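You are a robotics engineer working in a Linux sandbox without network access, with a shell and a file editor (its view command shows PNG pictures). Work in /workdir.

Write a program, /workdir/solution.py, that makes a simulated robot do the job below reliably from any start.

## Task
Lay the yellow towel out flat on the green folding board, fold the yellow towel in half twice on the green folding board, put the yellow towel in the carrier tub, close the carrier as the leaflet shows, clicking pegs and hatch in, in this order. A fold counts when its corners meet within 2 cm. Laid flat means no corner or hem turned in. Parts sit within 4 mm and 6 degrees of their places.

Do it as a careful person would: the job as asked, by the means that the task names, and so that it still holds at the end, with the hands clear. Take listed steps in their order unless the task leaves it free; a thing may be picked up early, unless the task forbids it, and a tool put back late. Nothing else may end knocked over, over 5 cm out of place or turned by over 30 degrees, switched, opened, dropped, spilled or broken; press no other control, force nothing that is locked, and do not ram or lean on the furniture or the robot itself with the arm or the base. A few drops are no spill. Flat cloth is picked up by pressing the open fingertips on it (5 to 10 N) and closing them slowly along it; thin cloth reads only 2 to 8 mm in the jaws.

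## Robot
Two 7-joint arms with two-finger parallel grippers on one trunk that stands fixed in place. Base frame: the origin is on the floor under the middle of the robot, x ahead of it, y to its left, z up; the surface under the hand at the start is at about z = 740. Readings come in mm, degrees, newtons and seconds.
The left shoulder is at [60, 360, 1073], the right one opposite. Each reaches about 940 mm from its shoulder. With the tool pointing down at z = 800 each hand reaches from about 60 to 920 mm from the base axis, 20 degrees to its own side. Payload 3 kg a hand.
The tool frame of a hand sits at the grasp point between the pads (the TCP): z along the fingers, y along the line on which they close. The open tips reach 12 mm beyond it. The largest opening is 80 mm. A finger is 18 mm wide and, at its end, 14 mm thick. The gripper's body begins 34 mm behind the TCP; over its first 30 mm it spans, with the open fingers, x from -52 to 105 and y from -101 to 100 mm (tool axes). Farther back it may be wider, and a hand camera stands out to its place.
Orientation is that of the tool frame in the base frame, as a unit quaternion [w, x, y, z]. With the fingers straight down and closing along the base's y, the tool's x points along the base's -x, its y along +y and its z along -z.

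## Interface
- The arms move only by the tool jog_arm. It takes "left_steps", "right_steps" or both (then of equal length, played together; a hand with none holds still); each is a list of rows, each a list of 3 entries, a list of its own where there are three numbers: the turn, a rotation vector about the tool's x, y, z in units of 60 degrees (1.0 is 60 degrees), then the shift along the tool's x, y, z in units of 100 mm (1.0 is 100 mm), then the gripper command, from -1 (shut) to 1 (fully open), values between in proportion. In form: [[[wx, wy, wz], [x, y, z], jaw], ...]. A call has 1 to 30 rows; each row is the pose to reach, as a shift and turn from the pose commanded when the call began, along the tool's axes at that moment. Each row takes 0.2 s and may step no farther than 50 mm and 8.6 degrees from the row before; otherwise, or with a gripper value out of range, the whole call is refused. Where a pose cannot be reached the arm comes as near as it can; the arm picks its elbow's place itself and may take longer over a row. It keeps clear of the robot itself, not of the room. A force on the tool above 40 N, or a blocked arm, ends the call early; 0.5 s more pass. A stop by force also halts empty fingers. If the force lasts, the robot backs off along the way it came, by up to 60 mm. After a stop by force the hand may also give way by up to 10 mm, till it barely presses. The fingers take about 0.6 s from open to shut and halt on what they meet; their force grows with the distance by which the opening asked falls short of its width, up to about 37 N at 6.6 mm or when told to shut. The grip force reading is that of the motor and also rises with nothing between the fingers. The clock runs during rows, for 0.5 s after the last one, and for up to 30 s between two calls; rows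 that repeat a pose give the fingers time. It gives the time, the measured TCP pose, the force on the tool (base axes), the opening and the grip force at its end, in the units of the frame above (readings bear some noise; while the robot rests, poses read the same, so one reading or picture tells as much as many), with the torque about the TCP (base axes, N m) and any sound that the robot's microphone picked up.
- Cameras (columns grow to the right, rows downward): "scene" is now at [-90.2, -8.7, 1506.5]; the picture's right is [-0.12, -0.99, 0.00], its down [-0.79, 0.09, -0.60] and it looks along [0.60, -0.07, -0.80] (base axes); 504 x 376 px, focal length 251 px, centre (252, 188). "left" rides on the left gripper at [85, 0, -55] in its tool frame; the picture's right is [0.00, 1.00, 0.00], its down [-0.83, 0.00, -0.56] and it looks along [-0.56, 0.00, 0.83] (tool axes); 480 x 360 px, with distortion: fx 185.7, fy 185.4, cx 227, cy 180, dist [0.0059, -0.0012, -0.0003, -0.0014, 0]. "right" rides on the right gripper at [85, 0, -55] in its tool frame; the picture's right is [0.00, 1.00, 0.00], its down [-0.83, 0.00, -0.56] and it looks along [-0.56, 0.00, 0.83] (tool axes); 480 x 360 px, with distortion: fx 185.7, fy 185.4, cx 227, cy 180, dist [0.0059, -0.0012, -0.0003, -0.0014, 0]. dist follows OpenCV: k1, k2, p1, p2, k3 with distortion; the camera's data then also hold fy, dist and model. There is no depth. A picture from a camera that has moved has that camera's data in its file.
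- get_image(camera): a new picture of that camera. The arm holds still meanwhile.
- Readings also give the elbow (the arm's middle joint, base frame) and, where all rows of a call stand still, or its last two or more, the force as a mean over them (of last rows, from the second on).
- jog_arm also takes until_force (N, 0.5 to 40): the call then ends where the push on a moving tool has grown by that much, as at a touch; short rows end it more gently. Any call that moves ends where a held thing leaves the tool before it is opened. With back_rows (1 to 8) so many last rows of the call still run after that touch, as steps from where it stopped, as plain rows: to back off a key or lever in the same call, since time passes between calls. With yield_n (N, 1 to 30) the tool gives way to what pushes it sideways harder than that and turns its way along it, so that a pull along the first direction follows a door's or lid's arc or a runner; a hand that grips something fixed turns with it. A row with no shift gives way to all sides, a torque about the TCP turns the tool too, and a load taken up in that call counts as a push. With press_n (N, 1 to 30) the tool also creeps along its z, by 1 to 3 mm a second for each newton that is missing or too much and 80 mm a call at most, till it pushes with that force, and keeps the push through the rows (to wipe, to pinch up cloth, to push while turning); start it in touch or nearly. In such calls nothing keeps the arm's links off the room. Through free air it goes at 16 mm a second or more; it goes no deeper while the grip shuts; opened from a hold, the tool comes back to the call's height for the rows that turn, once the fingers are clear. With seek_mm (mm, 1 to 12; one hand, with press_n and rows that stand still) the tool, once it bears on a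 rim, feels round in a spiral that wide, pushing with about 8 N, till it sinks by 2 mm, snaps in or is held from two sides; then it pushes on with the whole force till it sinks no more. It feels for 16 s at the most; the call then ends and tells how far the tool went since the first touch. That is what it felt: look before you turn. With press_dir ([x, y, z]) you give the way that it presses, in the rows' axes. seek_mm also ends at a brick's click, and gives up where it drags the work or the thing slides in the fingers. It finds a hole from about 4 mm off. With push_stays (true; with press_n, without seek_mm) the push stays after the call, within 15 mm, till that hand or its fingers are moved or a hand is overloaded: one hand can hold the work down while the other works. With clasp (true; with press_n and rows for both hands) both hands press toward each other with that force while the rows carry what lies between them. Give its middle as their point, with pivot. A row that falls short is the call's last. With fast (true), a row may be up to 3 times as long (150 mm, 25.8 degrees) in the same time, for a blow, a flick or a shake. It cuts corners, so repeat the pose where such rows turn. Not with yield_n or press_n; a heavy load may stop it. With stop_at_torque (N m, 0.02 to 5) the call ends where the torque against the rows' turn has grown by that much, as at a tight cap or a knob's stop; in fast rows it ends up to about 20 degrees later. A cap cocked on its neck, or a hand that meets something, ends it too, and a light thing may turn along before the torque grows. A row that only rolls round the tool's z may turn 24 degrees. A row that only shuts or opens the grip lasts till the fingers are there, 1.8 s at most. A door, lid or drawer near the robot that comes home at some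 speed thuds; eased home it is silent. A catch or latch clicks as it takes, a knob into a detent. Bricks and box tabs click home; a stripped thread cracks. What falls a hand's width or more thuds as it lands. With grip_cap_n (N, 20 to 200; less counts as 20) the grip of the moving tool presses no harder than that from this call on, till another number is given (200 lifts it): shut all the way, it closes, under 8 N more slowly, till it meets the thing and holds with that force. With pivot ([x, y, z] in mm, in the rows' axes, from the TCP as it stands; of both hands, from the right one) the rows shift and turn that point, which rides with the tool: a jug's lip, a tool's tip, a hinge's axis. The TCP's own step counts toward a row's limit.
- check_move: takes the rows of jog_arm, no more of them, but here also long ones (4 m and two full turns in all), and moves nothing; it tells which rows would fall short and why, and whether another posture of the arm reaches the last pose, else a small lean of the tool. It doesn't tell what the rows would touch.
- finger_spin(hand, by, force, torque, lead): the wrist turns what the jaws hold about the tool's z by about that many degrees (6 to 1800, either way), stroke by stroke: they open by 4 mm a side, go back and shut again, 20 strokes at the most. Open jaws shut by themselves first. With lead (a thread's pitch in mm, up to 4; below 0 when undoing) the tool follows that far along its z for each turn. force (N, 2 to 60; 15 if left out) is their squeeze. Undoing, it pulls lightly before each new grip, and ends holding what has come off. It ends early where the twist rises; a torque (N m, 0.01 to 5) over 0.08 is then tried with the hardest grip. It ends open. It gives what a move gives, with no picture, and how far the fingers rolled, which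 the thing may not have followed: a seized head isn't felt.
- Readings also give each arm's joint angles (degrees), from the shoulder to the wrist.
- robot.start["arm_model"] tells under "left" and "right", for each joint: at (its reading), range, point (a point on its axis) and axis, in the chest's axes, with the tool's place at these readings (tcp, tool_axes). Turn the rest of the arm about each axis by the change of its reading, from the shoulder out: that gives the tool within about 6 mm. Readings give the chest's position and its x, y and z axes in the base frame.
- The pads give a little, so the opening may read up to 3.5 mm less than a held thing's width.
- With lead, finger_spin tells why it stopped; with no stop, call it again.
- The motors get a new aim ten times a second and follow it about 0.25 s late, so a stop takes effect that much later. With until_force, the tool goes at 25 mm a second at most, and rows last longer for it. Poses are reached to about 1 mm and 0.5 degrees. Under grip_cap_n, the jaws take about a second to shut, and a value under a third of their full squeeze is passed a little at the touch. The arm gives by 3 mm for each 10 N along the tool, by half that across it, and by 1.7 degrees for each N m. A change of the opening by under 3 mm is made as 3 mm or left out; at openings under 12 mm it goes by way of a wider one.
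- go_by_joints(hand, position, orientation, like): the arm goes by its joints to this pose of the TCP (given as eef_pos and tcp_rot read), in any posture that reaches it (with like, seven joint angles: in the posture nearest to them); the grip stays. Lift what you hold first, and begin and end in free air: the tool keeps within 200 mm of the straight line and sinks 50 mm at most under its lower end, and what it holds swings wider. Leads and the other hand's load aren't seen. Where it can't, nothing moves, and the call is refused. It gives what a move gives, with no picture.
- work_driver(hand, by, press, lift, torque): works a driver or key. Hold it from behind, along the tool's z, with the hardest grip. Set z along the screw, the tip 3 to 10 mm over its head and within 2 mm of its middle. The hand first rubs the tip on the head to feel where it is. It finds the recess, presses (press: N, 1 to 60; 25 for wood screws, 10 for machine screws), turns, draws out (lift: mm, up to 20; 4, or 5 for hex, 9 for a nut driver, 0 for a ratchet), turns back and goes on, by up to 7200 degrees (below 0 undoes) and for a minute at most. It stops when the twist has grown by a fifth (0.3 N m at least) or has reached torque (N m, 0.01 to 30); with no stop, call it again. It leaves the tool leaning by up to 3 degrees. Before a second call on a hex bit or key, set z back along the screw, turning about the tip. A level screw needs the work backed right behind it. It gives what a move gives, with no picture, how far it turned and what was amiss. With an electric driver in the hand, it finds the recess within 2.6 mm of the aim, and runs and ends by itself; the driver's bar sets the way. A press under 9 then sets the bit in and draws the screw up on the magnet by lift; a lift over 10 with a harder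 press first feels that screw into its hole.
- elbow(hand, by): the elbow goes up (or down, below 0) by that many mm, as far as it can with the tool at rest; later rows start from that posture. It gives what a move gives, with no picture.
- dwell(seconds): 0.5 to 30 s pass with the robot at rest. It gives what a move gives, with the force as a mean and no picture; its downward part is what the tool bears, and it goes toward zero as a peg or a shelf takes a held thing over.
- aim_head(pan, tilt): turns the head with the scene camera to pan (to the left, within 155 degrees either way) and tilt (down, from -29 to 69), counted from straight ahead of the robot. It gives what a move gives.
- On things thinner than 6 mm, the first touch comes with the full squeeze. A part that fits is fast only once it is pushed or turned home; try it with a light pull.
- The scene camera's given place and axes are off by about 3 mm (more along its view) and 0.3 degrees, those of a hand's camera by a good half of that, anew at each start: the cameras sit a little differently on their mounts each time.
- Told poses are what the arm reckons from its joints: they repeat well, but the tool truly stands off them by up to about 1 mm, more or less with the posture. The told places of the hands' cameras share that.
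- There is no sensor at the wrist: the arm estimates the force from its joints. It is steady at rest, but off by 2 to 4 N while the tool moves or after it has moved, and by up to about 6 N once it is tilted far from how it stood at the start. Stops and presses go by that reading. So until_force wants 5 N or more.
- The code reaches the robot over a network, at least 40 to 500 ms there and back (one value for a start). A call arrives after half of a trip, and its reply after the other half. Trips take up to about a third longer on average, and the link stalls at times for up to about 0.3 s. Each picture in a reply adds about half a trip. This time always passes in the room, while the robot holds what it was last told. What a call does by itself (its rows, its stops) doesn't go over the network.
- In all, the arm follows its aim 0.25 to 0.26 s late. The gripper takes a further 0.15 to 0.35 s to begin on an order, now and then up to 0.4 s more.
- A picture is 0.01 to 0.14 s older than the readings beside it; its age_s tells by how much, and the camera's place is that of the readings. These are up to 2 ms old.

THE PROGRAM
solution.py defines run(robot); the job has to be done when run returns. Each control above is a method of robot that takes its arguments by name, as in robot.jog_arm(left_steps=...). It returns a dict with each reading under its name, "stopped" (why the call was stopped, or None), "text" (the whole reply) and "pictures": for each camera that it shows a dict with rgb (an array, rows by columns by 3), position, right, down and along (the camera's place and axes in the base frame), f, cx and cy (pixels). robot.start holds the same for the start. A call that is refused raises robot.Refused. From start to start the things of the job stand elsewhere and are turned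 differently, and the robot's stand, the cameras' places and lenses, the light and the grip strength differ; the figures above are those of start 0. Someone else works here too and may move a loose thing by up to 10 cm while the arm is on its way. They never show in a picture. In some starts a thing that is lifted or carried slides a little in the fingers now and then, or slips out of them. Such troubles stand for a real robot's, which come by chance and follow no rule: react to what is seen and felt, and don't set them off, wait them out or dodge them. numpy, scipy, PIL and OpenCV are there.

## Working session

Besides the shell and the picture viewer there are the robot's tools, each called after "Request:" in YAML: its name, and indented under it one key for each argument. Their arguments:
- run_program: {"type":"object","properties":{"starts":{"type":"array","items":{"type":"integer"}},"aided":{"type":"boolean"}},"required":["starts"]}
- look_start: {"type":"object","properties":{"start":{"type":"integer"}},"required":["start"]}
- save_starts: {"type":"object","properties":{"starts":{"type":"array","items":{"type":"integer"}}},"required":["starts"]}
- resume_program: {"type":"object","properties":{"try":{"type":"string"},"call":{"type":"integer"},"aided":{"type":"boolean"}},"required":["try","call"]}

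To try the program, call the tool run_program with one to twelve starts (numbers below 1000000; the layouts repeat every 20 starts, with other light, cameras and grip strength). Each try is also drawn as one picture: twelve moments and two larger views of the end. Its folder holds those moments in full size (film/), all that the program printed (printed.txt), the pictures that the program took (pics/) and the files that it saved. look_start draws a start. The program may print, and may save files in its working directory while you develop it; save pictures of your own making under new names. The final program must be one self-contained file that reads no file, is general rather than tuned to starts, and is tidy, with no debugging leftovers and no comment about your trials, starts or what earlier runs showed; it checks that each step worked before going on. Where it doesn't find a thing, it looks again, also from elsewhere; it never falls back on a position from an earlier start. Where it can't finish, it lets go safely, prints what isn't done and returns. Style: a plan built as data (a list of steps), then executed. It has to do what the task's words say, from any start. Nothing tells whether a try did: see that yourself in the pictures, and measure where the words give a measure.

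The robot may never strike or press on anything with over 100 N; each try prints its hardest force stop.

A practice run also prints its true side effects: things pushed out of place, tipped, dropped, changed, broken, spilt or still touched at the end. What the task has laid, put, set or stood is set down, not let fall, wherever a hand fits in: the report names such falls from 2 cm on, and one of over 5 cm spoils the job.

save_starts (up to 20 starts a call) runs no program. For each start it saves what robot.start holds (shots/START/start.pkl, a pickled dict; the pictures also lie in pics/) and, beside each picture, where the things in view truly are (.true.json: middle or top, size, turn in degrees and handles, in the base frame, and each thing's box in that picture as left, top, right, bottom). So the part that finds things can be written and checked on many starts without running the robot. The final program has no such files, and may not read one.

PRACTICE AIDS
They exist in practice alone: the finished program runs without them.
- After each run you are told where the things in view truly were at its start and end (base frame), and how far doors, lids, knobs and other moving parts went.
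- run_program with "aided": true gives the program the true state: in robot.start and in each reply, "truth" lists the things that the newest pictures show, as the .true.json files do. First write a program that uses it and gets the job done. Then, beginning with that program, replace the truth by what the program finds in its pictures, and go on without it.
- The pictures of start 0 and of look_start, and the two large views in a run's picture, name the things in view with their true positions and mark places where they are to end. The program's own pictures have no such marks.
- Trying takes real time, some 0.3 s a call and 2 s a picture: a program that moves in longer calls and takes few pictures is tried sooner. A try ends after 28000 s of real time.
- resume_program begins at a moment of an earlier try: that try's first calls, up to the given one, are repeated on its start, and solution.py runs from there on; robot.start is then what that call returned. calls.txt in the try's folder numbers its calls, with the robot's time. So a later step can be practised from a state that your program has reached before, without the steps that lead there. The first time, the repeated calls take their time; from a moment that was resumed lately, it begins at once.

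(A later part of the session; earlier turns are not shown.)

```bash
cd /workdir/dev; cat p4_robot.py p5_find.py
```

```text
# ---------------------------------------------------------------- moving

class Hands:
    """The two arms, moved in absolute poses and kept clear of the known things."""

    def __init__(self, robot):
        self.robot = robot
        self.reading = robot.start
        chest = frame(self.reading['chest position'], np.array(self.reading['chest axes'], float).T)
        self.arms = {hand: Arm(self.reading['arm_model'][hand], chest) for hand in HANDS}
        self.grip = dict.fromkeys(HANDS, OPEN)
        self.load = dict.fromkeys(HANDS, NO_LOAD)
        self.things = {}
        self.heard = ''

    def pose(self, hand):
        w, x, y, z = self.reading[hand + '_tcp_rot']
        return frame(self.reading[hand + '_eef_pos'], Rotation.from_quat([x, y, z, w]).as_matrix())

    def angles(self, hand):
        return np.array(self.reading[hand + '_joint angles'], float)

    def opening(self, hand):
        return self.reading[hand + '_opening']

    def force(self, hand):
        return np.array(self.reading[hand + '_contact_force'], float)

    def free(self):
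        return [hand for hand in HANDS if not len(self.load[hand])]

    def obstacles(self, without=()):
        boxes = [box(frame([0, 0, TABLE]), (230, -1500, -100), (1500, 1500, 0))]
        for name, pose in self.things.items():
            if name not in without:
                boxes += [box(pose, *corners) for corners in SHAPES[kind_of(name)]]
        return boxes

    def room(self, hand, angles, opening, without=(), load=None, margin=0.0):
        """Least distance of arm, hand and load from the obstacles, for each posture."""
        poses, links = self.arms[hand].links(angles)
        balls = np.vstack([hand_balls(opening, margin), self.load[hand] if load is None else load])
        return clearance(np.concatenate([posed(balls, poses), links], 1), self.obstacles(without))

    def rate(self, hand, courses, opening, without=()):
        """How awkward and how tight each course of poses is for the empty hand, and the posture to begin it in."""
        courses = np.asarray(courses)
        first, costs = self.arms[hand].postures(courses[:, 0])
        usable = np.flatnonzero(np.isfinite(costs))
        angles, room = first[usable], np.inf
        for poses in courses[usable % len(courses)].transpose(1, 0, 2, 3):
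            angles, strain = self.arms[hand].refine(poses, angles)
            costs[usable] = np.maximum(costs[usable], strain)
            room = np.minimum(room, self.room(hand, angles, opening, without, NO_LOAD, 16))
        costs[usable] += np.where(room < -14.5, np.inf, np.clip(-room, 0, None) ** 2 / 100)
        return easiest(first, costs)[::-1]

    def choose(self, hands, courses, opening, prices=0.0):
        """The best of some courses: the hand, the course's number and the posture to begin it in."""
        rated = {hand: self.rate(hand, courses, opening) for hand in hands}
        cost, hand, number = min((cost, hand, number) for hand in hands
                                 for number, cost in enumerate(rated[hand][0] + prices))
        if cost > 1.5: log('CHOOSE', hand, number, cost)
        if not np.isfinite(cost):
            raise Trouble(f'there is no room to work at {courses[0][0][:3, 3].round()}')
        return hand, number, rated[hand][1][number]

    def follow(self, paths, **options):
        """Play rows of (pose, opening) for one or both hands; tells why it stopped, if it did."""
        count = len(next(iter(paths.values())))
        origins = {hand: self.pose(hand) for hand in paths}
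        for first in range(0, count, 30):
            steps = {}
            for hand, path in paths.items():
                rows = path[first:first + 30]
                local = np.linalg.inv(origins[hand]) @ np.array([pose for pose, _ in rows])
                turns = np.degrees(Rotation.from_matrix(local[:, :3, :3]).as_rotvec()) / 60
                steps[hand + '_steps'] = [[spin.tolist(), (pose[:3, 3] / 100).tolist(), 2 * float(opening) / OPEN - 1]
                                          for spin, pose, (_, opening) in zip(turns, local, rows)]
                origins[hand], self.grip[hand] = rows[-1]
            self.reading = self.robot.jog_arm(**steps, **options)
            self.heard += str(self.reading.get('heard') or '')
            if self.reading['stopped']:
                return self.reading['stopped']
        return None

    def through(self, ways, step=40.0, opening=None, hold=0, **options):
        """Go along straight lines through lists of poses, the hands keeping pace."""
        here = {hand: self.pose(hand) for hand in ways}
        paths = {hand: [] for hand in ways}
        for goals in zip(*ways.values()):
            legs = list(zip(ways, goals))
            count = int(max(max(np.linalg.norm(goal[:3, 3] - here[hand][:3, 3]) / step,
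                                angle_between(here[hand], goal) / 8) for hand, goal in legs)) + 1
            for hand, goal in legs:
                grip = self.grip[hand] if opening is None else opening
                paths[hand] += [(blend(here[hand], goal, (row + 1) / count), grip) for row in range(count)]
                here[hand] = goal
        return self.follow({hand: path + path[-1:] * hold for hand, path in paths.items()}, **options)

    def move(self, hand, *poses, within=6.0, **options):
        """Go through the poses; being stopped on the way or falling short is trouble."""
        stopped = self.through({hand: poses}, **options)
        if stopped or np.linalg.norm((self.pose(hand) - poses[-1])[:3, 3]) > within:
            raise Trouble(f"the {hand} hand was {stopped or 'at the end of its reach'}")

    def jaws(self, hands, *openings, **options):
        return self.follow({hand: [(self.pose(hand), opening) for opening in openings] for hand in hands}, **options)

    def swing(self, hand, pose, angles, halvings=3):
        """Go by the joints to a pose in a given posture; in two halves where the way bends much or is refused."""
        postures = np.linspace(self.angles(hand), angles, 9)
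        path = self.arms[hand].forward(postures)[0]
        bow = path[:, :3, 3] - np.linspace(path[0], path[-1], 9)[:, :3, 3]
        if not halvings or np.linalg.norm(bow, axis=1).max() < 190 and path[:, 2, 3].min() > path[::8, 2, 3].min() - 40:
            x, y, z, w = Rotation.from_matrix(pose[:3, :3]).as_quat()
            try:
                self.reading = self.robot.go_by_joints(hand=hand, position=pose[:3, 3].tolist(),
                                                       orientation=[w, x, y, z], like=angles.tolist())
                if self.reading['stopped']:
                    raise Trouble(f"the {hand} hand was {self.reading['stopped']}")
                return
            except self.robot.Refused:
                if not halvings:
                    raise
        self.swing(hand, path[4], postures[4], halvings - 1)
        self.swing(hand, pose, angles, halvings - 1)

    def rises(self, hand, pose, posture):
        """The free poses straight above one, each with its price and its posture."""
        lifts = np.arange(0, max(1100 - pose[2, 3], 1), 17.0)
        poses = np.array([shifted(pose, lift * Z) for lift in lifts])
        postures, strain = self.arms[hand].refine(poses, np.tile(posture, (len(lifts), 1)), 8)
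        postures[0], strain[0] = posture, 0
        room = self.room(hand, postures, self.grip[hand])
        fine = np.logical_and.accumulate(room >= min(room[0], 5) - 2) & np.isfinite(strain)
        price = lifts + 4 * np.clip(CRUISE - poses[:, 2, 3], 0, None)
        return list(zip(price[fine], poses[fine], postures[fine]))

    def route(self, hand, goal, angles):
        """A clear swing to above a goal, roomy and short if may be: where to leave, where to arrive and how."""
        pairs = sorted(itertools.product(self.rises(hand, self.pose(hand), self.angles(hand))[::2],
                                         self.rises(hand, goal, angles)), key=lambda pair: pair[0][0] + pair[1][0])
        count = np.arange(24)
        for (gain, slack), ((_, leave, first), (_, arrive, last)) in itertools.product(((6, 2), (0, 6)), pairs):
            room = self.room(hand, np.linspace(first, last, len(count)), self.grip[hand])
            need = np.minimum(room[0] + gain * count, room[-1] + gain * count[::-1]) - slack
            if (room >= np.clip(need, 4, 30)).all():
                return leave, arrive, last
        return None

    def cross(self, hand, goal, angles=None):
        """Go up, across by the joints, and down to a pose; tells whether there was a way."""
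        strain = 0
        if angles is None:
            (angles,), (strain,) = self.arms[hand].solve([goal])
        route = np.isfinite(strain) and self.route(hand, goal, angles)
        if not route:
            return False
        leave, arrive, last = route
        if leave[2, 3] > self.pose(hand)[2, 3] + 3:
            self.move(hand, leave, within=40)
        try:
            self.swing(hand, arrive, last)
        except self.robot.Refused:
            log('   refused', arrive[:3, 3], last.round())
            return False
        if arrive[2, 3] > goal[2, 3] + 1:
            self.move(hand, goal, step=30)
        return True

    def lift_off(self):
        """Raise the hands that are down among the things."""
        for hand in HANDS:
            if self.pose(hand)[2, 3] < CRUISE:
                self.through({hand: [shifted(self.pose(hand), 30 * Z)]}, step=10)

    def rest_pose(self, hand):
        return frame([160, 960 * SIDE[hand], 1080], tool(80 * SIDE[hand]))

    def park(self, hand):
        if np.linalg.norm(self.pose(hand)[:3, 3] - self.rest_pose(hand)[:3, 3]) > 20:
            self.travel(hand, self.rest_pose(hand), alone=False)

    def travel(self, hand, goal, angles=None, opening=None, alone=True):
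        """Go through free air to a pose, if need be by way of a place above the table."""
        if alone:
            self.park(OTHER[hand])
        if opening is not None and abs(opening - self.grip[hand]) > 1:
            self.jaws([hand], opening)
        detours = [frame([x, y * SIDE[hand], z], tool(yaw * SIDE[hand])) for x, y, z, yaw in DETOURS]
        for detour in [None, *detours]:
            if (detour is None or self.cross(hand, detour)) and self.cross(hand, goal, angles):
                return
        raise Trouble(f'the {hand} hand finds no way to {goal[:3, 3].round()}')

    def viewpoint(self, target, distance, hands=HANDS, slant=0.0, without=(), yaws=range(-180, 180, 30)):
        """The hand, pose and posture that best show the target from that far, near that slant."""
        choices = lattice(yaws, (0, 17, CAMERA_LEAN, 50))
        poses, eyes = [], []
        for facing, lean in choices:
            rotation = tool(facing, lean - CAMERA_LEAN)
            eyes.append(target - distance * tool(facing, lean)[:, 2])
            poses.append(frame(eyes[-1] - rotation @ CAMERA_AT, rotation))
        sight = target + np.linspace(0.25, 1, 12)[None, :, None] * (np.array(eyes) - target)[:, None]
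        hidden = clearance(np.dstack([sight, np.full(sight.shape[:2], 15.0)]), self.obstacles(without)[1:]) < 0
        price = np.abs(choices[:, 0]) / 150 + np.abs(choices[:, 1] - slant) / 30 + 5 * hidden
        best = []
        for hand in hands:
            angles, strain = self.arms[hand].solve(poses)
            cost = price + strain + np.where(self.room(hand, angles, OPEN) < 20, np.inf, 0)
            cost += span(self.pose(hand)[:3, 3], target) / 1500
            best.append((cost.min(), hand, poses[cost.argmin()], angles[cost.argmin()]))
        cost, hand, pose, angles = min(best, key=lambda choice: choice[0])
        if not np.isfinite(cost):
            raise Trouble(f'no hand can look at {np.round(target)}')
        return hand, pose, angles


# ---------------------------------------------------------------- finding the rigid things

def upright(pose, z, yaw=None):
    return level(pose[0, 3], pose[1, 3], z, heading(pose[:, 0]) if yaw is None else yaw)


def best_fit(fits, least):
    """The pose that fits best, if it fits well enough."""
    pose, score = max(fits, key=lambda fit: fit[1], default=(None, 0))
    LASTSCORE[0] = score
    return pose if score >= least else None
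LASTSCORE=[0]


def fit_closely(picture, layer, edges, guess, reaches, wall=0.0):
    """Fit on the guess's level; a hand camera then gets to set the height too, as its own is a little off."""
    pose, agree = fit_edges(picture, layer, edges, guess, reaches, wall=wall)
    if picture.hand is not None and agree > 0.2:
        closer, better = fit_edges(picture, layer, edges, pose, reaches[-1:] * 2, (0, 1, 2, 5), wall)
        if abs(closer[2, 3] - pose[2, 3]) < 10:
            return closer, better
    return pose, agree


def find_board(picture, known=()):
    green = picture.colour('green').clip(0, 0.8)
    mask = cv2.dilate(((green > 0.5) | (picture.colour('yellow') > 0.6)).astype(np.uint8), np.ones((3, 3))) > 0
    guesses = [*known, *(upright(patch, TABLE, wrap(heading(patch[:, 0]) + 90, 180))
                         for patch in picture.patches(mask, BOARD_TOP, (380, 600), (270, 450)))]
    edges = rectangle(150, 205, 16, 10, corner=10)
    return best_fit([fit_closely(picture, green, edges, guess, (40, 14, 6), 16) for guess in guesses], 0.5)


def find_tub(picture, known=()):
    patches = picture.patches(picture.colour('blue') > 0.5, TABLE + 40, (200, 450), (160, 330))
    guesses = [*known, *(upright(patch, TABLE) for patch in patches)]
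    edges = rectangle(128, 98, 62, 6, corner=8)
    edges = edges[np.abs(edges[:, 1]) > 24]
    return best_fit([fit_closely(picture, picture.mix(-1, 0, 1), edges, guess, (40, 14, 5), 62)
                     for guess in guesses], 0.5)


def find_cover(picture, known=()):
    """From the blue handle, then the two round holes, then the slots."""
    holes = np.vstack([circle(85, 13.25, PLATE, 18, -1), circle(-80, 24, PLATE, 30, -1)])
    slots = np.vstack([rectangle(28, 2, PLATE, 14, (x, side * y), outward=-1)
                       for x in (-75, 0, 75) for side in (-1, 1) for y in (48, 60, 72)])
    handle = rectangle(7, 35, 110, 4, corner=2)
    guesses, fits = list(known), []
    for z in {TABLE, known[0][2, 3]} if known else COVER_LEVELS:
        for patch in picture.patches(picture.colour('blue') > 0.5, z + 100, (55, 130), (8, 70)):
            guess = upright(patch, z, heading(patch[:, 0]) + 90)
            guesses.append(fit_edges(picture, picture.mix(-1, 0, 1), handle, guess, (10, 5), wall=9)[0])
    for guess in guesses:
        for end in (guess, guess @ level(0, 0, 0, 180)):
            pose, agree = fit_edges(picture, picture.light, holes, end, (14, 6))
            if picture.hand is not None and agree > 0.3:
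                pose, agree = fit_closely(picture, picture.light, np.vstack([holes, slots]), pose, (3.5, 2.5))
            fits.append((pose, agree))
    return best_fit(fits, 0.6)


def find_leaflet(picture, known=()):
    """The sheet's frame, from the tub drawn for its first step and then from its outline."""
    width, height = SHEET
    edges = rectangle(height / 2, width / 2, 0, 12, middle=(height / 2, 0), corner=10)
    drawn = np.array([height / 2 + 45, 145, 0])
    lean = turn(Y, SHEET_LEAN - 90)
    patches = picture.patches(picture.colour('blue') > 0.6, TABLE + (lean @ drawn)[2], (55, 130), (40, 100))
    guesses = [*known, *(frame(patch[:3, 3] - lean @ drawn, lean) for patch in patches)]
    return best_fit([fit_edges(picture, picture.light, edges, guess, (25, 12, 8)) for guess in guesses], 0.5)


def find_block(picture, kind, known=()):
    _, (half_x, half_y, top) = SHAPES[kind][0]
    wood = picture.colour('wood')
    wood = np.where(wood < 1.9, wood, 0).clip(0, 0.8)
    if kind == 'bottle-block':
        wood = np.maximum(wood, picture.colour('lime').clip(0, 0.8))
    solid = cv2.morphologyEx((wood > 0.5).astype(np.uint8), cv2.MORPH_OPEN, np.ones((3, 3))) > 0
    patches = picture.patches(solid, TABLE + top / 2, (2 * half_x - 15, 2 * half_x + 22), (2 * half_y - 10, 105))
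    edges = rectangle(half_x, half_y, top, 6, corner=3)
    return best_fit([fit_edges(picture, wood, edges, guess, (12, 6), wall=top)
                     for guess in [*known, *(upright(patch, TABLE) for patch in patches)]], 0.6)


def part_masks(picture, kind):
    """Where a small part of that kind surely is, and from 0 to 1 how much of each pixel shows one."""
    if kind == 'peg':
        red = picture.colour('red') * (picture.chroma @ [1, 0.85] > 0)
        return (red > 0.42) & (picture.mix(1, -1, 0) > 32), np.clip((red - 0.1) / 0.75, 0, 1)
    green = np.clip((picture.colour('lime') - 0.2) / 0.55, 0, 1)
    if kind == 'hatch':
        return green > 0.6, green
    tint = cv2.GaussianBlur(picture.chroma, (0, 0), 0.6)
    pale = tint[..., 1] - tint[..., 0]
    pale -= np.median(pale[np.abs(pale) < 0.1])
    pale *= (pale < 0.55) & (tint[..., 1] > -0.04)
    both = np.maximum(np.clip((pale - 0.04) / 0.08, 0, 1), green).astype(np.float32)
    return pale > 0.1, cv2.morphologyEx(both, cv2.MORPH_CLOSE, np.ones((3, 3)))


def lying(x, y, z, yaw):
    """A turned body with its tip toward yaw and its x up."""
    return frame([x, y, z], turn(Z, yaw) @ turn(Y, -90))


def fit_part(picture, mask, kind, guess, turns=(0,)):
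    """Fit a lying or standing part on the level of the guess; a lying bottle must show its green cap."""
    x, y, z = guess[:3, 3]
    if abs(guess[2, 2]) > 0.7:
        profile = PROFILES[kind][-2:] if kind == 'bottle' else PROFILES[kind]
        return fit_shape(picture, mask, profile, lambda at: frame([*at, z], guess[:3, :3]), [(x, y)], (4, 4))
    guesses = [(x, y, heading(-guess[:, 2]) + by) for by in turns]
    profile = PROFILES[kind][2:] if kind == 'bottle' else PROFILES[kind]
    pose, overlap = fit_shape(picture, mask, profile, lambda at: lying(at[0], at[1], z, at[2]), guesses, (4, 4, 15))
    if kind == 'bottle':
        cap = picture.sample(picture.colour('lime'), carry(pose, [lattice([0, 6, 12], [-6, 0, 6], [-35, -38, -41])]))
        overlap -= 0.2 * np.clip(1 - np.nansum(cap) / cap.size / 0.4, 0, 1)
    return pose, overlap


def stances(kind, floor):
    """The ways in which a part can rest on a thing, as poses above its top."""
    if kind == 'hatch':
        return [frame([0, 0, 19.5])]
    if floor == kind + '-block':
        return [frame([0, 0, 8.5 if kind == 'peg' else 42])]
    return [lying(0, 0, RADII[kind], 0)] + [frame([0, 0, 8.5], turn(X, 180))] * (kind == 'peg')


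class Eyes:
    """The cameras, and the places of the things as they show them."""

    def __init__(self, robot, hands):
        self.robot, self.hands, self.things = robot, hands, hands.things
        self.white = {}
        self.mounts = {hand: [] for hand in HANDS}

    def take(self, camera):
        raw = self.robot.get_image(camera=camera)['pictures'][camera]
        held = (self.hands.pose(camera), self.hands.opening(camera)) if camera in HANDS else ()
        picture = Picture(raw, self.white.get(camera), *held)
        self.white[camera] = picture.white
        if held:
            mount = picture.place_by_pads() if picture.opening > OPEN - 1 else None
            if mount is not None:
                self.mounts[camera].append(mount)
            picture.mask_hand()
            if self.mounts[camera]:
                picture.position += picture.hand[:3, :3] @ (np.median(self.mounts[camera], 0) - CAMERA_AT)
        return picture

    def overviews(self, head):
        """Pictures of the whole table: from the head, then from the hands at more and more places."""
        if head:
            for hand in HANDS:
                self.hands.park(hand)
            yield self.take('scene')
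        for x, y, yaw in ((480, 230, 0), (620, 400, -30), (620, 60, 0), (420, 450, 0)):
            for hand in self.hands.free():
                rotation = tool(yaw * SIDE[hand], 20 - CAMERA_LEAN)
                self.hands.travel(hand, frame([x, y * SIDE[hand], 1120] - rotation @ CAMERA_AT, rotation), opening=OPEN)
                yield self.take(hand)

    def tops(self):
        """The heights of the level tops on which something may rest."""
        return {'table': TABLE, **{name: pose[2, 3] + SHAPES[name][0][1][2] for name, pose in self.things.items()
                                   if name in ('board', 'cover', 'peg-block', 'bottle-block')}}

    def floor(self, point):
        """The name of the highest top at a place."""
        over = [(z, name) for name, z in self.tops().items() if name == 'table'
                or (np.abs(carry(np.linalg.inv(self.things[name]), point)[:2]) < SHAPES[name][0][1][:2]).all()]
        return max(over)[1]

    def in_sight(self, picture, point, without):
        sight = point + np.outer(np.arange(15, 300, 8), unit(picture.position - point))
        return clearance(np.hstack([sight, np.zeros((len(sight), 1))])[None], self.hands.obstacles(without))[0] > -4

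    def find_part(self, picture, name, known):
        kind = kind_of(name)
        core, mask = part_masks(picture, kind)
        fits = [fit_part(picture, mask, kind, pose) for pose in known]
        sizes = {'peg': ((9, 55), (6, 42)), 'hatch': ((45, 90), (35, 75)), 'bottle': ((32, 135), (25, 70))}[kind]
        for floor, z in self.tops().items():
            for stance in stances(kind, floor):
                for patch in picture.patches(core, z + stance[2, 3], *sizes):
                    if self.floor(patch[:3, 3]) == floor and self.in_sight(picture, patch[:3, 3], [name]):
                        for end in (0, 180)[:1 + (abs(stance[2, 2]) < 0.7)]:
                            guess = patch @ frame([0, 0, 0], turn(Z, end) @ stance[:3, :3])
                            fits.append(fit_part(picture, mask, kind, guess, range(-75, 90, 25)))
        others = [pose for other, pose in self.things.items() if other != name and kind_of(other) == kind]
        fits = [(pose, overlap - 0.1 * (pose[2, 2] < -0.7) - 0.1 * any(span(pose[:3, 3], old[:3, 3]) > 40 for old in known))
                for pose, overlap in fits if all(span(pose[:3, 3], other[:3, 3]) > 18 for other in others)]
        return best_fit(fits, 0.45 if picture.hand is None else 0.55)

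    def find(self, picture, name):
        """Note a thing's place if the picture shows it."""
        known = [self.things[name]] if name in self.things else []
        seen = picture.seen
        if name != 'leaflet' and 'leaflet' in self.things:
            sheet = lattice(np.linspace(22, 300, 20), np.linspace(-205, 205, 30), [0])
            picture.seen = seen & ~picture.cover_up(carry(self.things['leaflet'], sheet), 0)
        if kind_of(name) in PROFILES:
            pose = self.find_part(picture, name, known)
        elif name == 'cover':
            pose = find_cover(picture, known)
        elif name.endswith('block'):
            pose = find_block(picture, name, known)
        else:
            pose = {'board': find_board, 'tub': find_tub, 'leaflet': find_leaflet}[name](picture, known)
        picture.seen = seen
        if pose is not None and name in ('board', 'tub', 'cover'):
            rest = min(COVER_LEVELS if name == 'cover' else [TABLE], key=lambda z: abs(z - pose[2, 3]))
            pose = upright(pose, rest) if abs(rest - pose[2, 3]) < 4 or name != 'cover' else pose
        if pose is not None:
            self.things[name] = pose
        return pose is not None

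    def survey(self, needed, wanted=(), head=True):
        """Look over the table till all that is needed has been seen."""
        missing = set(needed)
        for count, picture in enumerate(self.overviews(head)):
            for name in (*wanted, *needed):
                if (name in missing or name in wanted) and self.find(picture, name):
                    missing.discard(name)
            if not missing and (count >= 2 or not wanted):
                return
        raise Trouble(f"not to be seen: {', '.join(sorted(missing))}")

    def take_stock(self):
        self.survey(['board', 'tub', 'cover'], ['leaflet', 'peg-block', 'bottle-block', *list(HOMES)[1:]])

    def shift_of(self, name):
        """How a large thing has been moved since it was looked at, as far as the head can tell."""
        before = self.things[name]
        if not self.find(self.take('scene'), name) or span(self.things[name][:3, 3], before[:3, 3]) < 20:
            self.things[name] = before
        return self.things[name] @ np.linalg.inv(before)

    def look(self, name, hands=None):
        """Look at a thing from close by, searching for it first if it is not where it was."""
        distance, height = {'board': (330, 16), 'tub': (230, 62), 'cover': (230, PLATE)}.get(name, (180, 0))
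        for attempt in range(4):
            if name in self.things:
                before = self.things[name][:3, 3]
                hand, pose, angles = self.hands.viewpoint(before + height * Z, distance, hands or self.hands.free(),
                                                          slant=0 if height else 17, without=[name])
                self.hands.travel(hand, pose, angles, opening=OPEN)
                if self.find(self.take(hand), name):
                    if span(self.things[name][:3, 3], before) < 45:
                        return self.things[name]
                    continue
            self.survey([name], head=attempt == 0)
        raise Trouble(f'the {name} cannot be made out')
```

```bash
cd /workdir/dev; cat p6_towel.py
```

```text
# ---------------------------------------------------------------- the towel

LONG, WIDE, LAYER = 356.0, 258.0, 3.7
STRIPE, STRIPE_PITCH = 16.0, 60.0
WHITE_HEM, YELLOW_HEM = -5.0, 7.0
CREASE = 9.0
UPPER_AHEAD, UPPER_LEFT = 5.0, 13.0
TUB_ROOM = 76.0

End = collections.namedtuple('End', 'corner ahead inside')


def tip(points, direction):
    """The corner of a patch that juts out farthest in a direction."""
    depths = points @ direction
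    return points[depths > depths.max() - 4].mean(0) + 2.5 * direction


class Outline:
    """The towel from above. Sides: near, right, far, left; corner i begins side i, counter-clockwise."""

    def __init__(self, picture, base, half, z):
        """base is the frame of the dark thing on which the towel lies, half its half sizes."""
        steps = np.arange(-320.0, 320.0)
        local = lattice(steps, steps, [z - base[2, 3]]).reshape(len(steps), len(steps), 3)
        grid = carry(base, local)
        yellow, red, warmth = (picture.sample(layer, grid) for layer in
                               (picture.colour('yellow'), picture.rgb[..., 0], picture.chroma @ [1, -1]))
        core = cv2.morphologyEx((yellow > 0.62).astype(np.uint8), cv2.MORPH_OPEN, np.ones((4, 4)))
        if core.sum() < 4000:
            raise Trouble('the towel is not to be seen')
        red = np.nan_to_num(red)
        red *= cv2.blur(core.astype(np.float32), (91, 91)) / (cv2.blur(red * core, (91, 91)) + 1e-3)
        beside = (cv2.dilate(core, np.ones((53, 1))) > 0) & (warmth > 0.09) & (np.abs(yellow - 0.36) > 0.09)
        cloth = (core > 0) | (red > 0.68) & (beside | (np.abs(local[..., :2]) < np.subtract(half, 5)).all(-1))
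        cloth = cv2.morphologyEx(cloth.astype(np.uint8), cv2.MORPH_OPEN, np.ones((3, 7)))
        _, labels = cv2.connectedComponents(cv2.morphologyEx(cloth, cv2.MORPH_CLOSE, np.ones((9, 7))))
        mask = (labels == np.bincount(labels[core > 0]).argmax()).astype(np.uint8)
        rim = tuple(max(cv2.findContours(mask, cv2.RETR_EXTERNAL, cv2.CHAIN_APPROX_NONE)[0], key=len)[:, 0, ::-1].T)
        self.eye = picture.position
        self.points, self.yellow, self.rim = grid[mask > 0], core[mask > 0] > 0, grid[rim]
        self.hidden = (cv2.dilate(np.isnan(yellow).astype(np.uint8), np.ones((7, 7)))[rim] > 0).mean()
        shade = cv2.morphologyEx(cv2.blur(red, (5, 5)), cv2.MORPH_BLACKHAT, np.ones((1, 31)))
        shade = np.clip(shade - 0.08, 1e-6, None) * cv2.erode(mask, np.ones((15, 15)))
        self.ridge = np.tensordot(shade, grid, 2) / max(shade.sum(), 1e-9)
        yaw = heading(base[:, 0])
        yaw += wrap(cv2.minAreaRect(self.rim[:, :2].astype(np.float32))[2] - yaw, 90)
        self.normals = np.array([toward(yaw + 180 + 90 * side) for side in range(4)])
        self.ahead, self.left = self.normals[2:]
        self.diagonals = unit(self.normals + np.roll(self.normals, 1, 0))
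        self.corners = np.array([tip(self.points, diagonal) for diagonal in self.diagonals])
        self.blunt = (self.points @ self.diagonals.T > (self.corners * self.diagonals).sum(1) - 20).sum(0) / 400
        self.centre = at_height((self.rim @ self.normals.T).max(0) @ self.normals / 2, z)

    def lengths(self):
        return np.linalg.norm(np.roll(self.corners, -1, 0) - self.corners, axis=1)

    def along(self, side, share):
        return self.corners[side] * (1 - share) + self.corners[(side + 1) % 4] * share

    def raised(self, points, z):
        """Where points truly are if they lie at that height."""
        return self.eye + (points - self.eye) * (z - self.eye[2]) / (self.centre[2] - self.eye[2])

    def flap(self):
        """For a corner that is turned in: where it lies and where it belongs. None if there is none."""
        corner = self.blunt.argmax()
        neighbour, way = self.corners[3 - corner], self.normals[0 if corner < 2 else 2]
        offsets = self.rim - neighbour
        side = offsets[(np.abs(offsets @ way - 55) < 35) & (np.abs(offsets @ self.left) < 25)]
        slope, _ = np.polyfit(side @ way, side @ self.left, 1)
        proper = neighbour + WIDE * unit(way + slope * self.left)
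        distances = np.linalg.norm(self.raised(self.rim, BOARD_TOP + 11) - proper, axis=1)
        if self.blunt[corner] < 1.7 or distances.min() < 22:
            return None
        inward = unit(self.rim[distances < distances.min() + 6].mean(0) - proper)
        return proper + (2 * distances.min() - 14) * inward, proper

    def misplacement(self, side):
        """How the two corners of a side would have to move to make a true rectangle with the opposite side."""
        ends, across = self.corners[[side, side - 3]], self.corners[[side - 1, side - 2]]
        return across + (WIDE, LONG)[side % 2] * np.cross(unit(across[1] - across[0]), Z) - ends

    def end(self, end, hem, z):
        """The top layer at the left (0) or right (1) near corner, by its stripes; hem is where its first one begins.

        Gives its corner, how far that lies ahead of the other half's, and how far inside what shows under it.
        """
        out = self.normals[3 - 2 * end]
        depths, inside = self.points @ self.ahead, (self.corners[end] - self.points) @ out

        def matches(edge, chosen, depth):
            behind = depths[chosen] - edge
            return ((behind - hem) % STRIPE_PITCH < STRIPE) != self.yellow[chosen], (behind > 1) & (behind < depth)

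        strip, near = (inside > 20) & (inside < 38), inside < 38
        edge = max(depths[strip].min() + np.arange(-6, 40, 0.5),
                   key=lambda edge: np.logical_and(*matches(edge, strip, 90)).sum())
        agree, band = matches(edge, near, 33)
        columns = np.histogram(inside[near][agree & band], np.arange(-12, 39, 2))[0]
        top = 38 - 2 * np.clip(columns / 32 - 1, 0, 0.7).sum() / 0.7
        outer = 38 - band.sum() / 32
        corner = self.corners[end] + (edge - self.corners[end] @ self.ahead) * self.ahead - top * out
        corner, crease = self.raised(corner, z), self.raised(self.points[strip][depths[strip].argmax()], BOARD_TOP + 11)
        return End(corner, WIDE - CREASE - 2 * (crease - corner) @ self.ahead, (self.corners[end] - corner) @ out - outer)


def arc(start, end, height, count):
    return [start + (end - start) * (1 - np.cos(angle)) / 2 + height * np.sin(angle) * Z
            for angle in np.linspace(0, np.pi, count + 1)[1:]]


def lay(start, way, drop, count):
    """Points along which hanging cloth is drawn out as it is lowered."""
    return [start + way * (share + np.sin(share * np.pi / 2)) / 2 - drop * share * Z
            for share in np.linspace(0, 1, count + 1)[1:]]


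class Towel:
    """Smoothing, folding and stowing the towel."""

    def __init__(self, hands, eyes):
        self.hands, self.eyes, self.things = hands, eyes, hands.things
        self.place = self.shape = self.ends = self.aim = None

    def look(self, layers, base='board', hands=HANDS, whole=True):
        """The outline from straight above, with nothing of it behind the fingers."""
        z = (BOARD_TOP if base == 'board' else TABLE + 4) + LAYER * layers
        if self.place is None:
            self.place = self.things[base][:3, 3]
        for attempt in range(3):
            height = {1: 290, 2: 220, 4: 200}[layers] + 40 * attempt
            views = []
            for lean in (16, 23, 30):
                rotation = tool(0, lean - CAMERA_LEAN)
                eye = at_height(self.place, z + height) - 1.3 * height * np.tan(np.radians(lean - 14)) * X
                views.append(frame(eye - rotation @ CAMERA_AT, rotation))
            hand, number, angles = self.hands.choose(hands, [[view] for view in views], OPEN, np.arange(3) / 3)
            self.hands.travel(hand, views[number], angles, OPEN, alone=whole)
            picture = self.eyes.take(hand)
            self.eyes.find(picture, base)
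            shape = self.shape = Outline(picture, self.things[base], SHAPES[base][0][1][:2], z)
            self.place = shape.centre
            log('SHAPE', shape.corners[:, :2].round().astype(int), 'len', shape.lengths().round().astype(int), 'blunt', shape.blunt, 'hid', shape.hidden * 100, 'area', len(shape.points) / 1000)
            self.eyes.robot.towel()
            if shape.hidden < 0.02 or not whole:
                return shape
        raise Trouble('the towel cannot be seen whole')

    def postures(self, hands, points, closing, opening, **options):
        """Choose the hand and how it faces for work along some points, with the jaws closing that way (or any)."""
        yaws = range(-135, 181, 45) if closing is None else heading(closing) + np.array([-90, 90])
        choices = lattice(yaws, (0, -12, 12))
        turns = [tool(yaw, lean) for yaw, lean in choices]
        courses = [[frame(point, rotation) for point in [points[0] + 45 * Z, *points]] for rotation in turns]
        hand, number, angles = self.hands.choose(hands, courses, opening, np.abs(choices[:, 1]) / 8)
        self.hands.travel(hand, courses[number][0], angles, opening, **options)
        return hand, turns[number]

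    def press(self, poses, force):
        """Put the open fingertips on the cloth."""
        if self.hands.through({hand: [shifted(pose, 4 * Z)] for hand, pose in poses.items()}, step=14):
            raise Trouble('something is in the way above the towel')
        self.hands.follow({hand: [(self.hands.pose(hand), self.hands.grip[hand])] * 6 for hand in poses}, press_n=force)

    def gather(self, paths, force):
        """Shut the jaws along the cloth; a stop on the way only means that the cloth gave."""
        for _ in range(5):
            if not self.hands.follow(paths, press_n=force):
                return
            widest = max(self.hands.opening(hand) for hand in paths)
            for hand, path in paths.items():
                path = [row for row in path if row[1] < widest - 1] or path[-3:]
                paths[hand] = [(shifted(pose, (self.hands.pose(hand) - path[0][0])[2, 3] * Z), opening)
                               for pose, opening in path]

    def pinch(self, poses, force):
        self.press(poses, force)
        openings = [*np.arange(self.hands.grip[next(iter(poses))] - 3.5, 0, -3.5), 0, 0, 0, 0]
        self.gather({hand: [(self.hands.pose(hand), opening) for opening in openings] for hand in poses}, force)

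    def check_hold(self, hands, least):
        if any(self.hands.opening(hand) < least for hand in hands):
            raise Trouble('the towel is not in the jaws')

    def sweep(self, ways):
        """Carry cloth through points, one row for each."""
        stopped = self.hands.follow({hand: [(frame(point, rotation), 0) for point in points]
                                     for hand, (points, rotation) in ways.items()})
        if stopped:
            raise Trouble(f'with the towel, the hand was {stopped}')

    def let_go(self, hands, openings, away=0.0):
        self.hands.jaws(hands, *openings)
        self.hands.through({hand: [shifted(self.hands.pose(hand), away + rise * Z) for rise in (30, 70)]
                            for hand in hands}, step=15)

    def drag(self, ways, opening, layers):
        """Slide the top layer under the fingertips; each way is a start, a shift and how the jaws lie."""
        poses, shifts = {}, {}
        for hands, (start, shift, closing) in ways.items():
            start = at_height(start, BOARD_TOP + layers * LAYER + TIP)
            hand, rotation = self.postures(hands, [start, start + shift], closing, opening, alone=len(ways) == 1)
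            poses[hand], shifts[hand] = frame(start, rotation), shift
        self.press(poses, 6)
        self.hands.through({hand: [shifted(self.hands.pose(hand), shifts[hand])] for hand in poses}, step=5, press_n=6)
        self.hands.through({hand: [shifted(self.hands.pose(hand), 45 * Z)] for hand in poses}, step=15)

    def pull(self, shape, side, shift):
        """Drag a side by its middle; the first part of the way only takes up slack."""
        out = shape.normals[side]
        log('PULL', side, shift)
        self.drag({HANDS: (shape.along(side, 0.5) - 14 * out, shift + 5 * out, np.cross(Z, out))}, OPEN, 1)

    def turn_out(self, point, proper):
        """Pinch a corner that is turned in and lay it in its place."""
        out = unit(proper - point)
        start = at_height(point + 16 * out, BOARD_TOP + 2 * LAYER + TIP)
        way = proper - point - 37 * out
        log('FLAP', point, proper)
        hand, rotation = self.postures(HANDS, [start, start + way + 10 * Z], out, 34)
        self.pinch({hand: frame(start, rotation)}, 6)
        start = self.hands.pose(hand)[:3, 3]
        if self.hands.opening(hand) > 1.2:
            rises = ((0, 25), (0.5, 55), (1, 10))
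            self.hands.through({hand: [frame(start + share * way + rise * Z, rotation) for share, rise in rises]}, step=15)
        self.let_go([hand], [40] * 4, 10 * out)

    def smooth(self, shape, short):
        """Draw out the rucks across a side that falls short of its length, toward the end that they are nearer."""
        side = short.argmax()
        end = max((side - 1) % 4, (side + 1) % 4, key=lambda end: (shape.ridge - shape.centre) @ shape.normals[end])
        if short[side - 2] > 18:
            return self.pull(shape, end, min(shape.misplacement(end), key=np.linalg.norm))
        end = max((side - 1) % 4, (side + 1) % 4, key=lambda end: self.lag(shape, side, end))
        corner = end if end == (side + 1) % 4 else side
        log('CORNER', corner, end, short[side])
        self.drag({HANDS: (shape.corners[corner] - 36 * shape.diagonals[corner],
                           short[side] * shape.normals[end], None)}, 8, 1)

    def lag(self, shape, side, end):
        """How far the corner between a side and an end lags behind the rest of that end."""
        corner = end if end == (side + 1) % 4 else side
        return np.percentile(shape.rim @ shape.normals[end], 96) - shape.corners[corner] @ shape.normals[end]

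    def lay_flat(self):
        for _ in range(10):
            shape = self.look(1)
            flap, short = shape.flap(), np.array([LONG, WIDE, LONG, WIDE]) - shape.lengths()
            local = carry(np.linalg.inv(self.things['board']), shape.corners)[:, :2]
            room = np.array(SHAPES['board'][0][1][:2])
            inward = np.clip(-room - local.min(0), 0, None) - np.clip(local.max(0) - room, 0, None)
            if flap:
                self.turn_out(*flap)
            elif short.max() > 9:
                self.smooth(shape, short)
            elif np.abs(inward).max() > 10:
                shift = self.things['board'][:3, :2] @ inward
                self.pull(shape, (shape.normals @ shift).argmax(), shift)
            else:
                return
        raise Trouble('the towel does not come to lie flat')

    def end_poses(self, edge, inward, rotation, layers, wide, most):
        """The closing of a grasp over an edge: the inner finger pins the stack, the outer one shoves from the board."""
        thick, side = layers * LAYER + 0.2, np.sign(rotation[:, 1] @ inward)
        inner = at_height(edge + (wide - 9) * inward, BOARD_TOP + thick)
        rows = []
        for opening in [*np.arange(wide, 0, -3.5), 0, 0, 0]:
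            gap = max(opening, 16 + 2 * layers)
            rolled = turn(np.cross(inward, Z), min(most, np.degrees(np.arcsin(thick / (gap + 14))))) @ rotation
            rows.append((frame(inner - rolled @ [0, side * gap / 2, TIP], rolled), opening))
        return rows

    def take_edge(self, hands, edge, inward, layers, wide, most, ends, force=7):
        """Grasp all layers at an edge; ends gives, for a way of facing, the poses that the hand has to reach next."""
        leans = (0, -8, 8)
        turns = [tool(heading(inward) + side, lean) for lean in leans for side in (-90, 90)]
        options = [self.end_poses(edge, inward, rotation, layers, wide, most) for rotation in turns]
        courses = [[shifted(rows[0][0], 50 * Z), *(shifted(rows[at][0], 4 * Z) for at in (0, -1)), *ends(rotation)]
                   for rows, rotation in zip(options, turns)]
        hand, number, angles = self.hands.choose(hands, courses, 40, np.repeat(np.abs(leans), 2) / 5)
        rows = options[number]
        self.hands.travel(hand, courses[number][0], angles, wide)
        self.press({hand: rows[0][0]}, force)
        sunk = (self.hands.pose(hand) - rows[0][0])[2, 3] * Z
        self.gather({hand: [(shifted(pose, sunk), opening) for pose, opening in rows[1:]]}, force)
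        self.check_hold([hand], 1.5 * layers)
        return hand, turns[number]

    def fold_once(self):
        """Lift the towel by its long middle line with both hands, and lay the two hanging halves down together."""
        shape = self.shape
        board, ahead, left = self.things['board'], shape.ahead, shape.left
        points = {LEFT: shape.along(3, 0.5) - 28 * left - 7 * ahead, RIGHT: shape.along(1, 0.5) + 28 * left - 5 * ahead}
        points = {hand: at_height(point, BOARD_TOP + LAYER + TIP) for hand, point in points.items()}
        move = at_height(carry(board, [np.clip(550 - board[0, 3], 40, 100), 24, 0]) - shape.centre, 0)
        turns = {hand: self.postures([hand], [point, point + move + 6 * Z], ahead, 44, alone=False)[1]
                 for hand, point in points.items()}
        self.pinch({hand: frame(point, turns[hand]) for hand, point in points.items()}, 7)
        self.check_hold(HANDS, 3)
        ways = {}
        for hand, point in points.items():
            start = self.hands.pose(hand)[:3, 3]
            top = at_height(point + move - 138 * ahead + 1.5 * SIDE[hand] * left, BOARD_TOP + TIP + 142)
            touched = top + 35 * ahead - 29 * Z
            ways[hand] = ([*np.linspace(start, start + 142 * Z, 8)[1:], *np.linspace(start + 142 * Z, top, 7)[1:],
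                           *np.linspace(top, touched, 5)[1:], *lay(touched, 110 * ahead, 103, 14)], turns[hand])
        self.sweep(ways)
        self.let_go(HANDS, (12, 24, 36, 36, 36))
        self.place = shape.centre + move - WIDE / 4 * ahead

    def even_up(self):
        """Slide the corners of the upper layer onto those of the lower one.

        It is left a little short, so that the lowest corner stays easy to grasp. It will also be the inner layer of
        the next fold and come out too long there, and half of that is shared out now.
        """
        for _ in range(6):
            shape = self.look(2)
            ends = self.ends = [shape.end(end, WHITE_HEM, BOARD_TOP + z) for end, z in enumerate((18, 9.5))]
            log('LAYERS', *[x for end in ends for x in (end.corner[:2], end.ahead, end.inside)])
            if shape.lengths()[[1, 3]].max() > 0.75 * WIDE:
                raise Trouble('the towel has not been folded')
            aheads = [(UPPER_AHEAD - end.ahead) * (abs(UPPER_AHEAD - end.ahead) > 8) for end in ends]
            across = 0 if aheads[1] else UPPER_LEFT - ends[1].inside
            if abs(across) < 5 and not any(aheads):
                return
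            self.drag({(hand,): (end.corner + 30 * shape.ahead - 26 * SIDE[hand] * shape.left,
                                 1.08 * (across * shape.left + ahead * shape.ahead), shape.ahead)
                       for hand, end, ahead in zip(HANDS, ends, aheads)}, 16, 2)
        raise Trouble('the corners of the first fold do not meet')

    def right_edge(self):
        """Where the once-folded towel is taken for the second fold."""
        corner = self.ends[1].corner - self.ends[1].inside * self.shape.left
        return corner + 56 * unit(at_height(self.shape.corners[2] - corner, 0))

    def in_the_way(self):
        """The things that the hand would meet when it takes the right end."""
        rows = self.end_poses(self.right_edge(), self.shape.left, tool(heading(self.shape.ahead)), 2, 60, 13)
        balls = posed(hand_balls(40), [pose for pose, _ in rows])
        return [name for name, pose in self.things.items() if name != 'board'
                and clearance(balls, [box(pose, *corners) for corners in SHAPES[kind_of(name)]]).min() < 8]

    def fold_twice(self):
        """Take both layers at the right end, draw the towel clear of the tub, and lay that end on the left one."""
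        hands, (left, right), edge = self.hands, self.ends, self.right_edge()
        inward = unit(at_height(left.corner - right.corner, 0))
        draw = max(TUB_ROOM + SHAPES['tub'][0][1][1] + carry(np.linalg.inv(self.things['tub']), left.corner)[1], 0)
        hand, rotation = self.take_edge([RIGHT], edge, inward, 2, 60, 13, lambda rotation: [
            frame(at_height(edge + way * inward, BOARD_TOP + 36), rotation) for way in (30 - draw, LONG - 57 - draw)])
        start = hands.pose(hand)[:3, 3] + 18 * Z
        hands.move(hand, frame(start, rotation), step=5)
        self.check_hold([hand], 5)
        start -= (draw + 8) * inward
        hands.move(hand, frame(start, rotation), step=8)
        self.check_hold([hand], 5)
        self.place = left.corner - draw * inward
        shape = self.look(2, hands=[LEFT], whole=False)
        left = shape.end(0, WHITE_HEM, BOARD_TOP + 18)
        hands.park(LEFT)
        self.aim = left.corner + (UPPER_AHEAD - left.ahead) / 2 * shape.ahead - 8 * inward
        log('AIM', draw, left.corner[:2], left.ahead, self.aim[:2])
        goal = at_height(self.aim + 54 * np.cross(inward, Z) - 50 * inward, BOARD_TOP + 36)
        self.sweep({hand: (arc(start, goal, 108, 24), rotation)})
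        self.let_go([hand], (20, 35, 45, 45, 45))
        self.place = self.aim + WIDE / 4 * shape.ahead - LONG / 4 * inward

    def match_corners(self):
        """See that the top corner lies on the others, and slide it there if it does not."""
        for _ in range(4):
            shape = self.look(4)
            if np.abs(shape.lengths() - np.tile([LONG, WIDE], 2) / 2).max() > 45:
                raise Trouble('the towel has not been folded twice')
            top = shape.end(0, YELLOW_HEM, BOARD_TOP + 22)
            miss = at_height(self.aim - top.corner, 0)
            log('TOP', *top, 'miss', miss)
            if np.linalg.norm(miss) < 8:
                return
            self.drag({HANDS: (top.corner + 40 * shape.ahead - 36 * shape.left, 1.08 * miss, shape.ahead)}, 16, 4)
        raise Trouble('the corners of the second fold do not meet')

    def stow(self):
        """Take all four layers across their corners, and draw the hanging towel out on the floor of the tub."""
        hands, tub = self.hands, self.eyes.look('tub')
        shape = self.look(4)
        along = unit(shape.corners[1] - shape.corners[0])
        inward = unit(along + np.cross(Z, along))
        point = at_height(shape.corners[0] + 28 * inward, BOARD_TOP + TIP)
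        held = unit(at_height(point - shape.centre, 0))
        hang = ((point - shape.corners) @ held).max()
        courses, choices = [], lattice((0, 180), (0, -10, 10, -20, 20), (-90, 90))
        for facing, lean, spin in choices:
            rotation = tool(heading(inward) + facing, lean)
            quarter = turn(Z, heading(tub[:, 0]) + spin - heading(np.cross(Z, along)))
            take = frame(point + TIP * rotation[:, 2] * [-1, -1, 0] + 9 * abs(rotation[2, 0]) * Z, rotation)
            end = at_height(tub[:3, 3] + quarter @ (take[:3, 3] - shape.centre), TABLE + 37)
            top = at_height(end - (hang - 10) * quarter @ held, TABLE + TIP + 12 + hang)
            courses.append([shifted(take, 50 * Z), shifted(take, 5 * Z), frame(top + 50 * Z, quarter @ rotation),
                            frame(end + 50 * Z, quarter @ rotation)])
        hand, number, angles = hands.choose(HANDS, courses, OPEN, np.abs(choices[:, 1]) / 10)
        above, take, top, end = (shifted(pose, -lift * Z) for pose, lift in zip(courses[number], (0, 5, 50, 50)))
        hands.travel(hand, above, angles, OPEN)
        self.pinch({hand: take}, 5)
        log('STOW', held, hang, top[:3, 3], end[:3, 3], hand, take[:3, 2] * 100)
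        self.check_hold([hand], 6)
        start = hands.pose(hand)
        hands.move(hand, *(shifted(start, -share * hang * held + up * (hang + 70) * Z)
                           for share, up in ((0.05, 0.15), (0.3, 0.45), (0.55, 0.75), (0.7, 1))), step=15)
        self.check_hold([hand], 1.5)
        hands.move(hand, shifted(top, 60 * Z), step=20, hold=3, within=15)
        change = self.eyes.shift_of('tub')
        self.eyes.robot.towel(); log('SHIFT', change[:2, 3])
        top, end = change @ top, change @ end
        hands.move(hand, shifted(top, 60 * Z), top, step=12, within=15)
        rotation, top, end = top[:3, :3], top[:3, 3], end[:3, 3]
        touched = top + 0.25 * at_height(end - top, 0) - 0.2 * hang * Z
        self.sweep({hand: ([*np.linspace(top, touched, 6)[1:],
                            *lay(touched, at_height(end - touched, 0), (touched - end)[2], 14)], rotation)})
        self.let_go([hand], (25, 35, 45, 55, 60, 60))
        self.place = self.things['tub'][:3, 3]

    def check_stowed(self):
        shape = self.look(4, 'tub')
        inside = np.abs(carry(np.linalg.inv(self.things['tub']), shape.points)[:, :2]) < SHAPES['tub'][0][1][:2]
        if inside.all(1).mean() < 0.97:
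            raise Trouble('the towel does not lie in the tub')

    def release(self):
        """Lower what cloth a hand still holds, and open it."""
        hands = self.hands
        shut = [hand for hand in hands.free() if hands.grip[hand] < 10]
        holding = [hand for hand in shut if hands.opening(hand) > 1.2]
        if holding:
            hands.through({hand: [shifted(hands.pose(hand), min(BOARD_TOP + 36 - hands.pose(hand)[2, 3], 0) * Z)]
                           for hand in holding}, step=6, until_force=8)
        if shut:
            self.let_go(shut, (15, 30, 40, 40))
```

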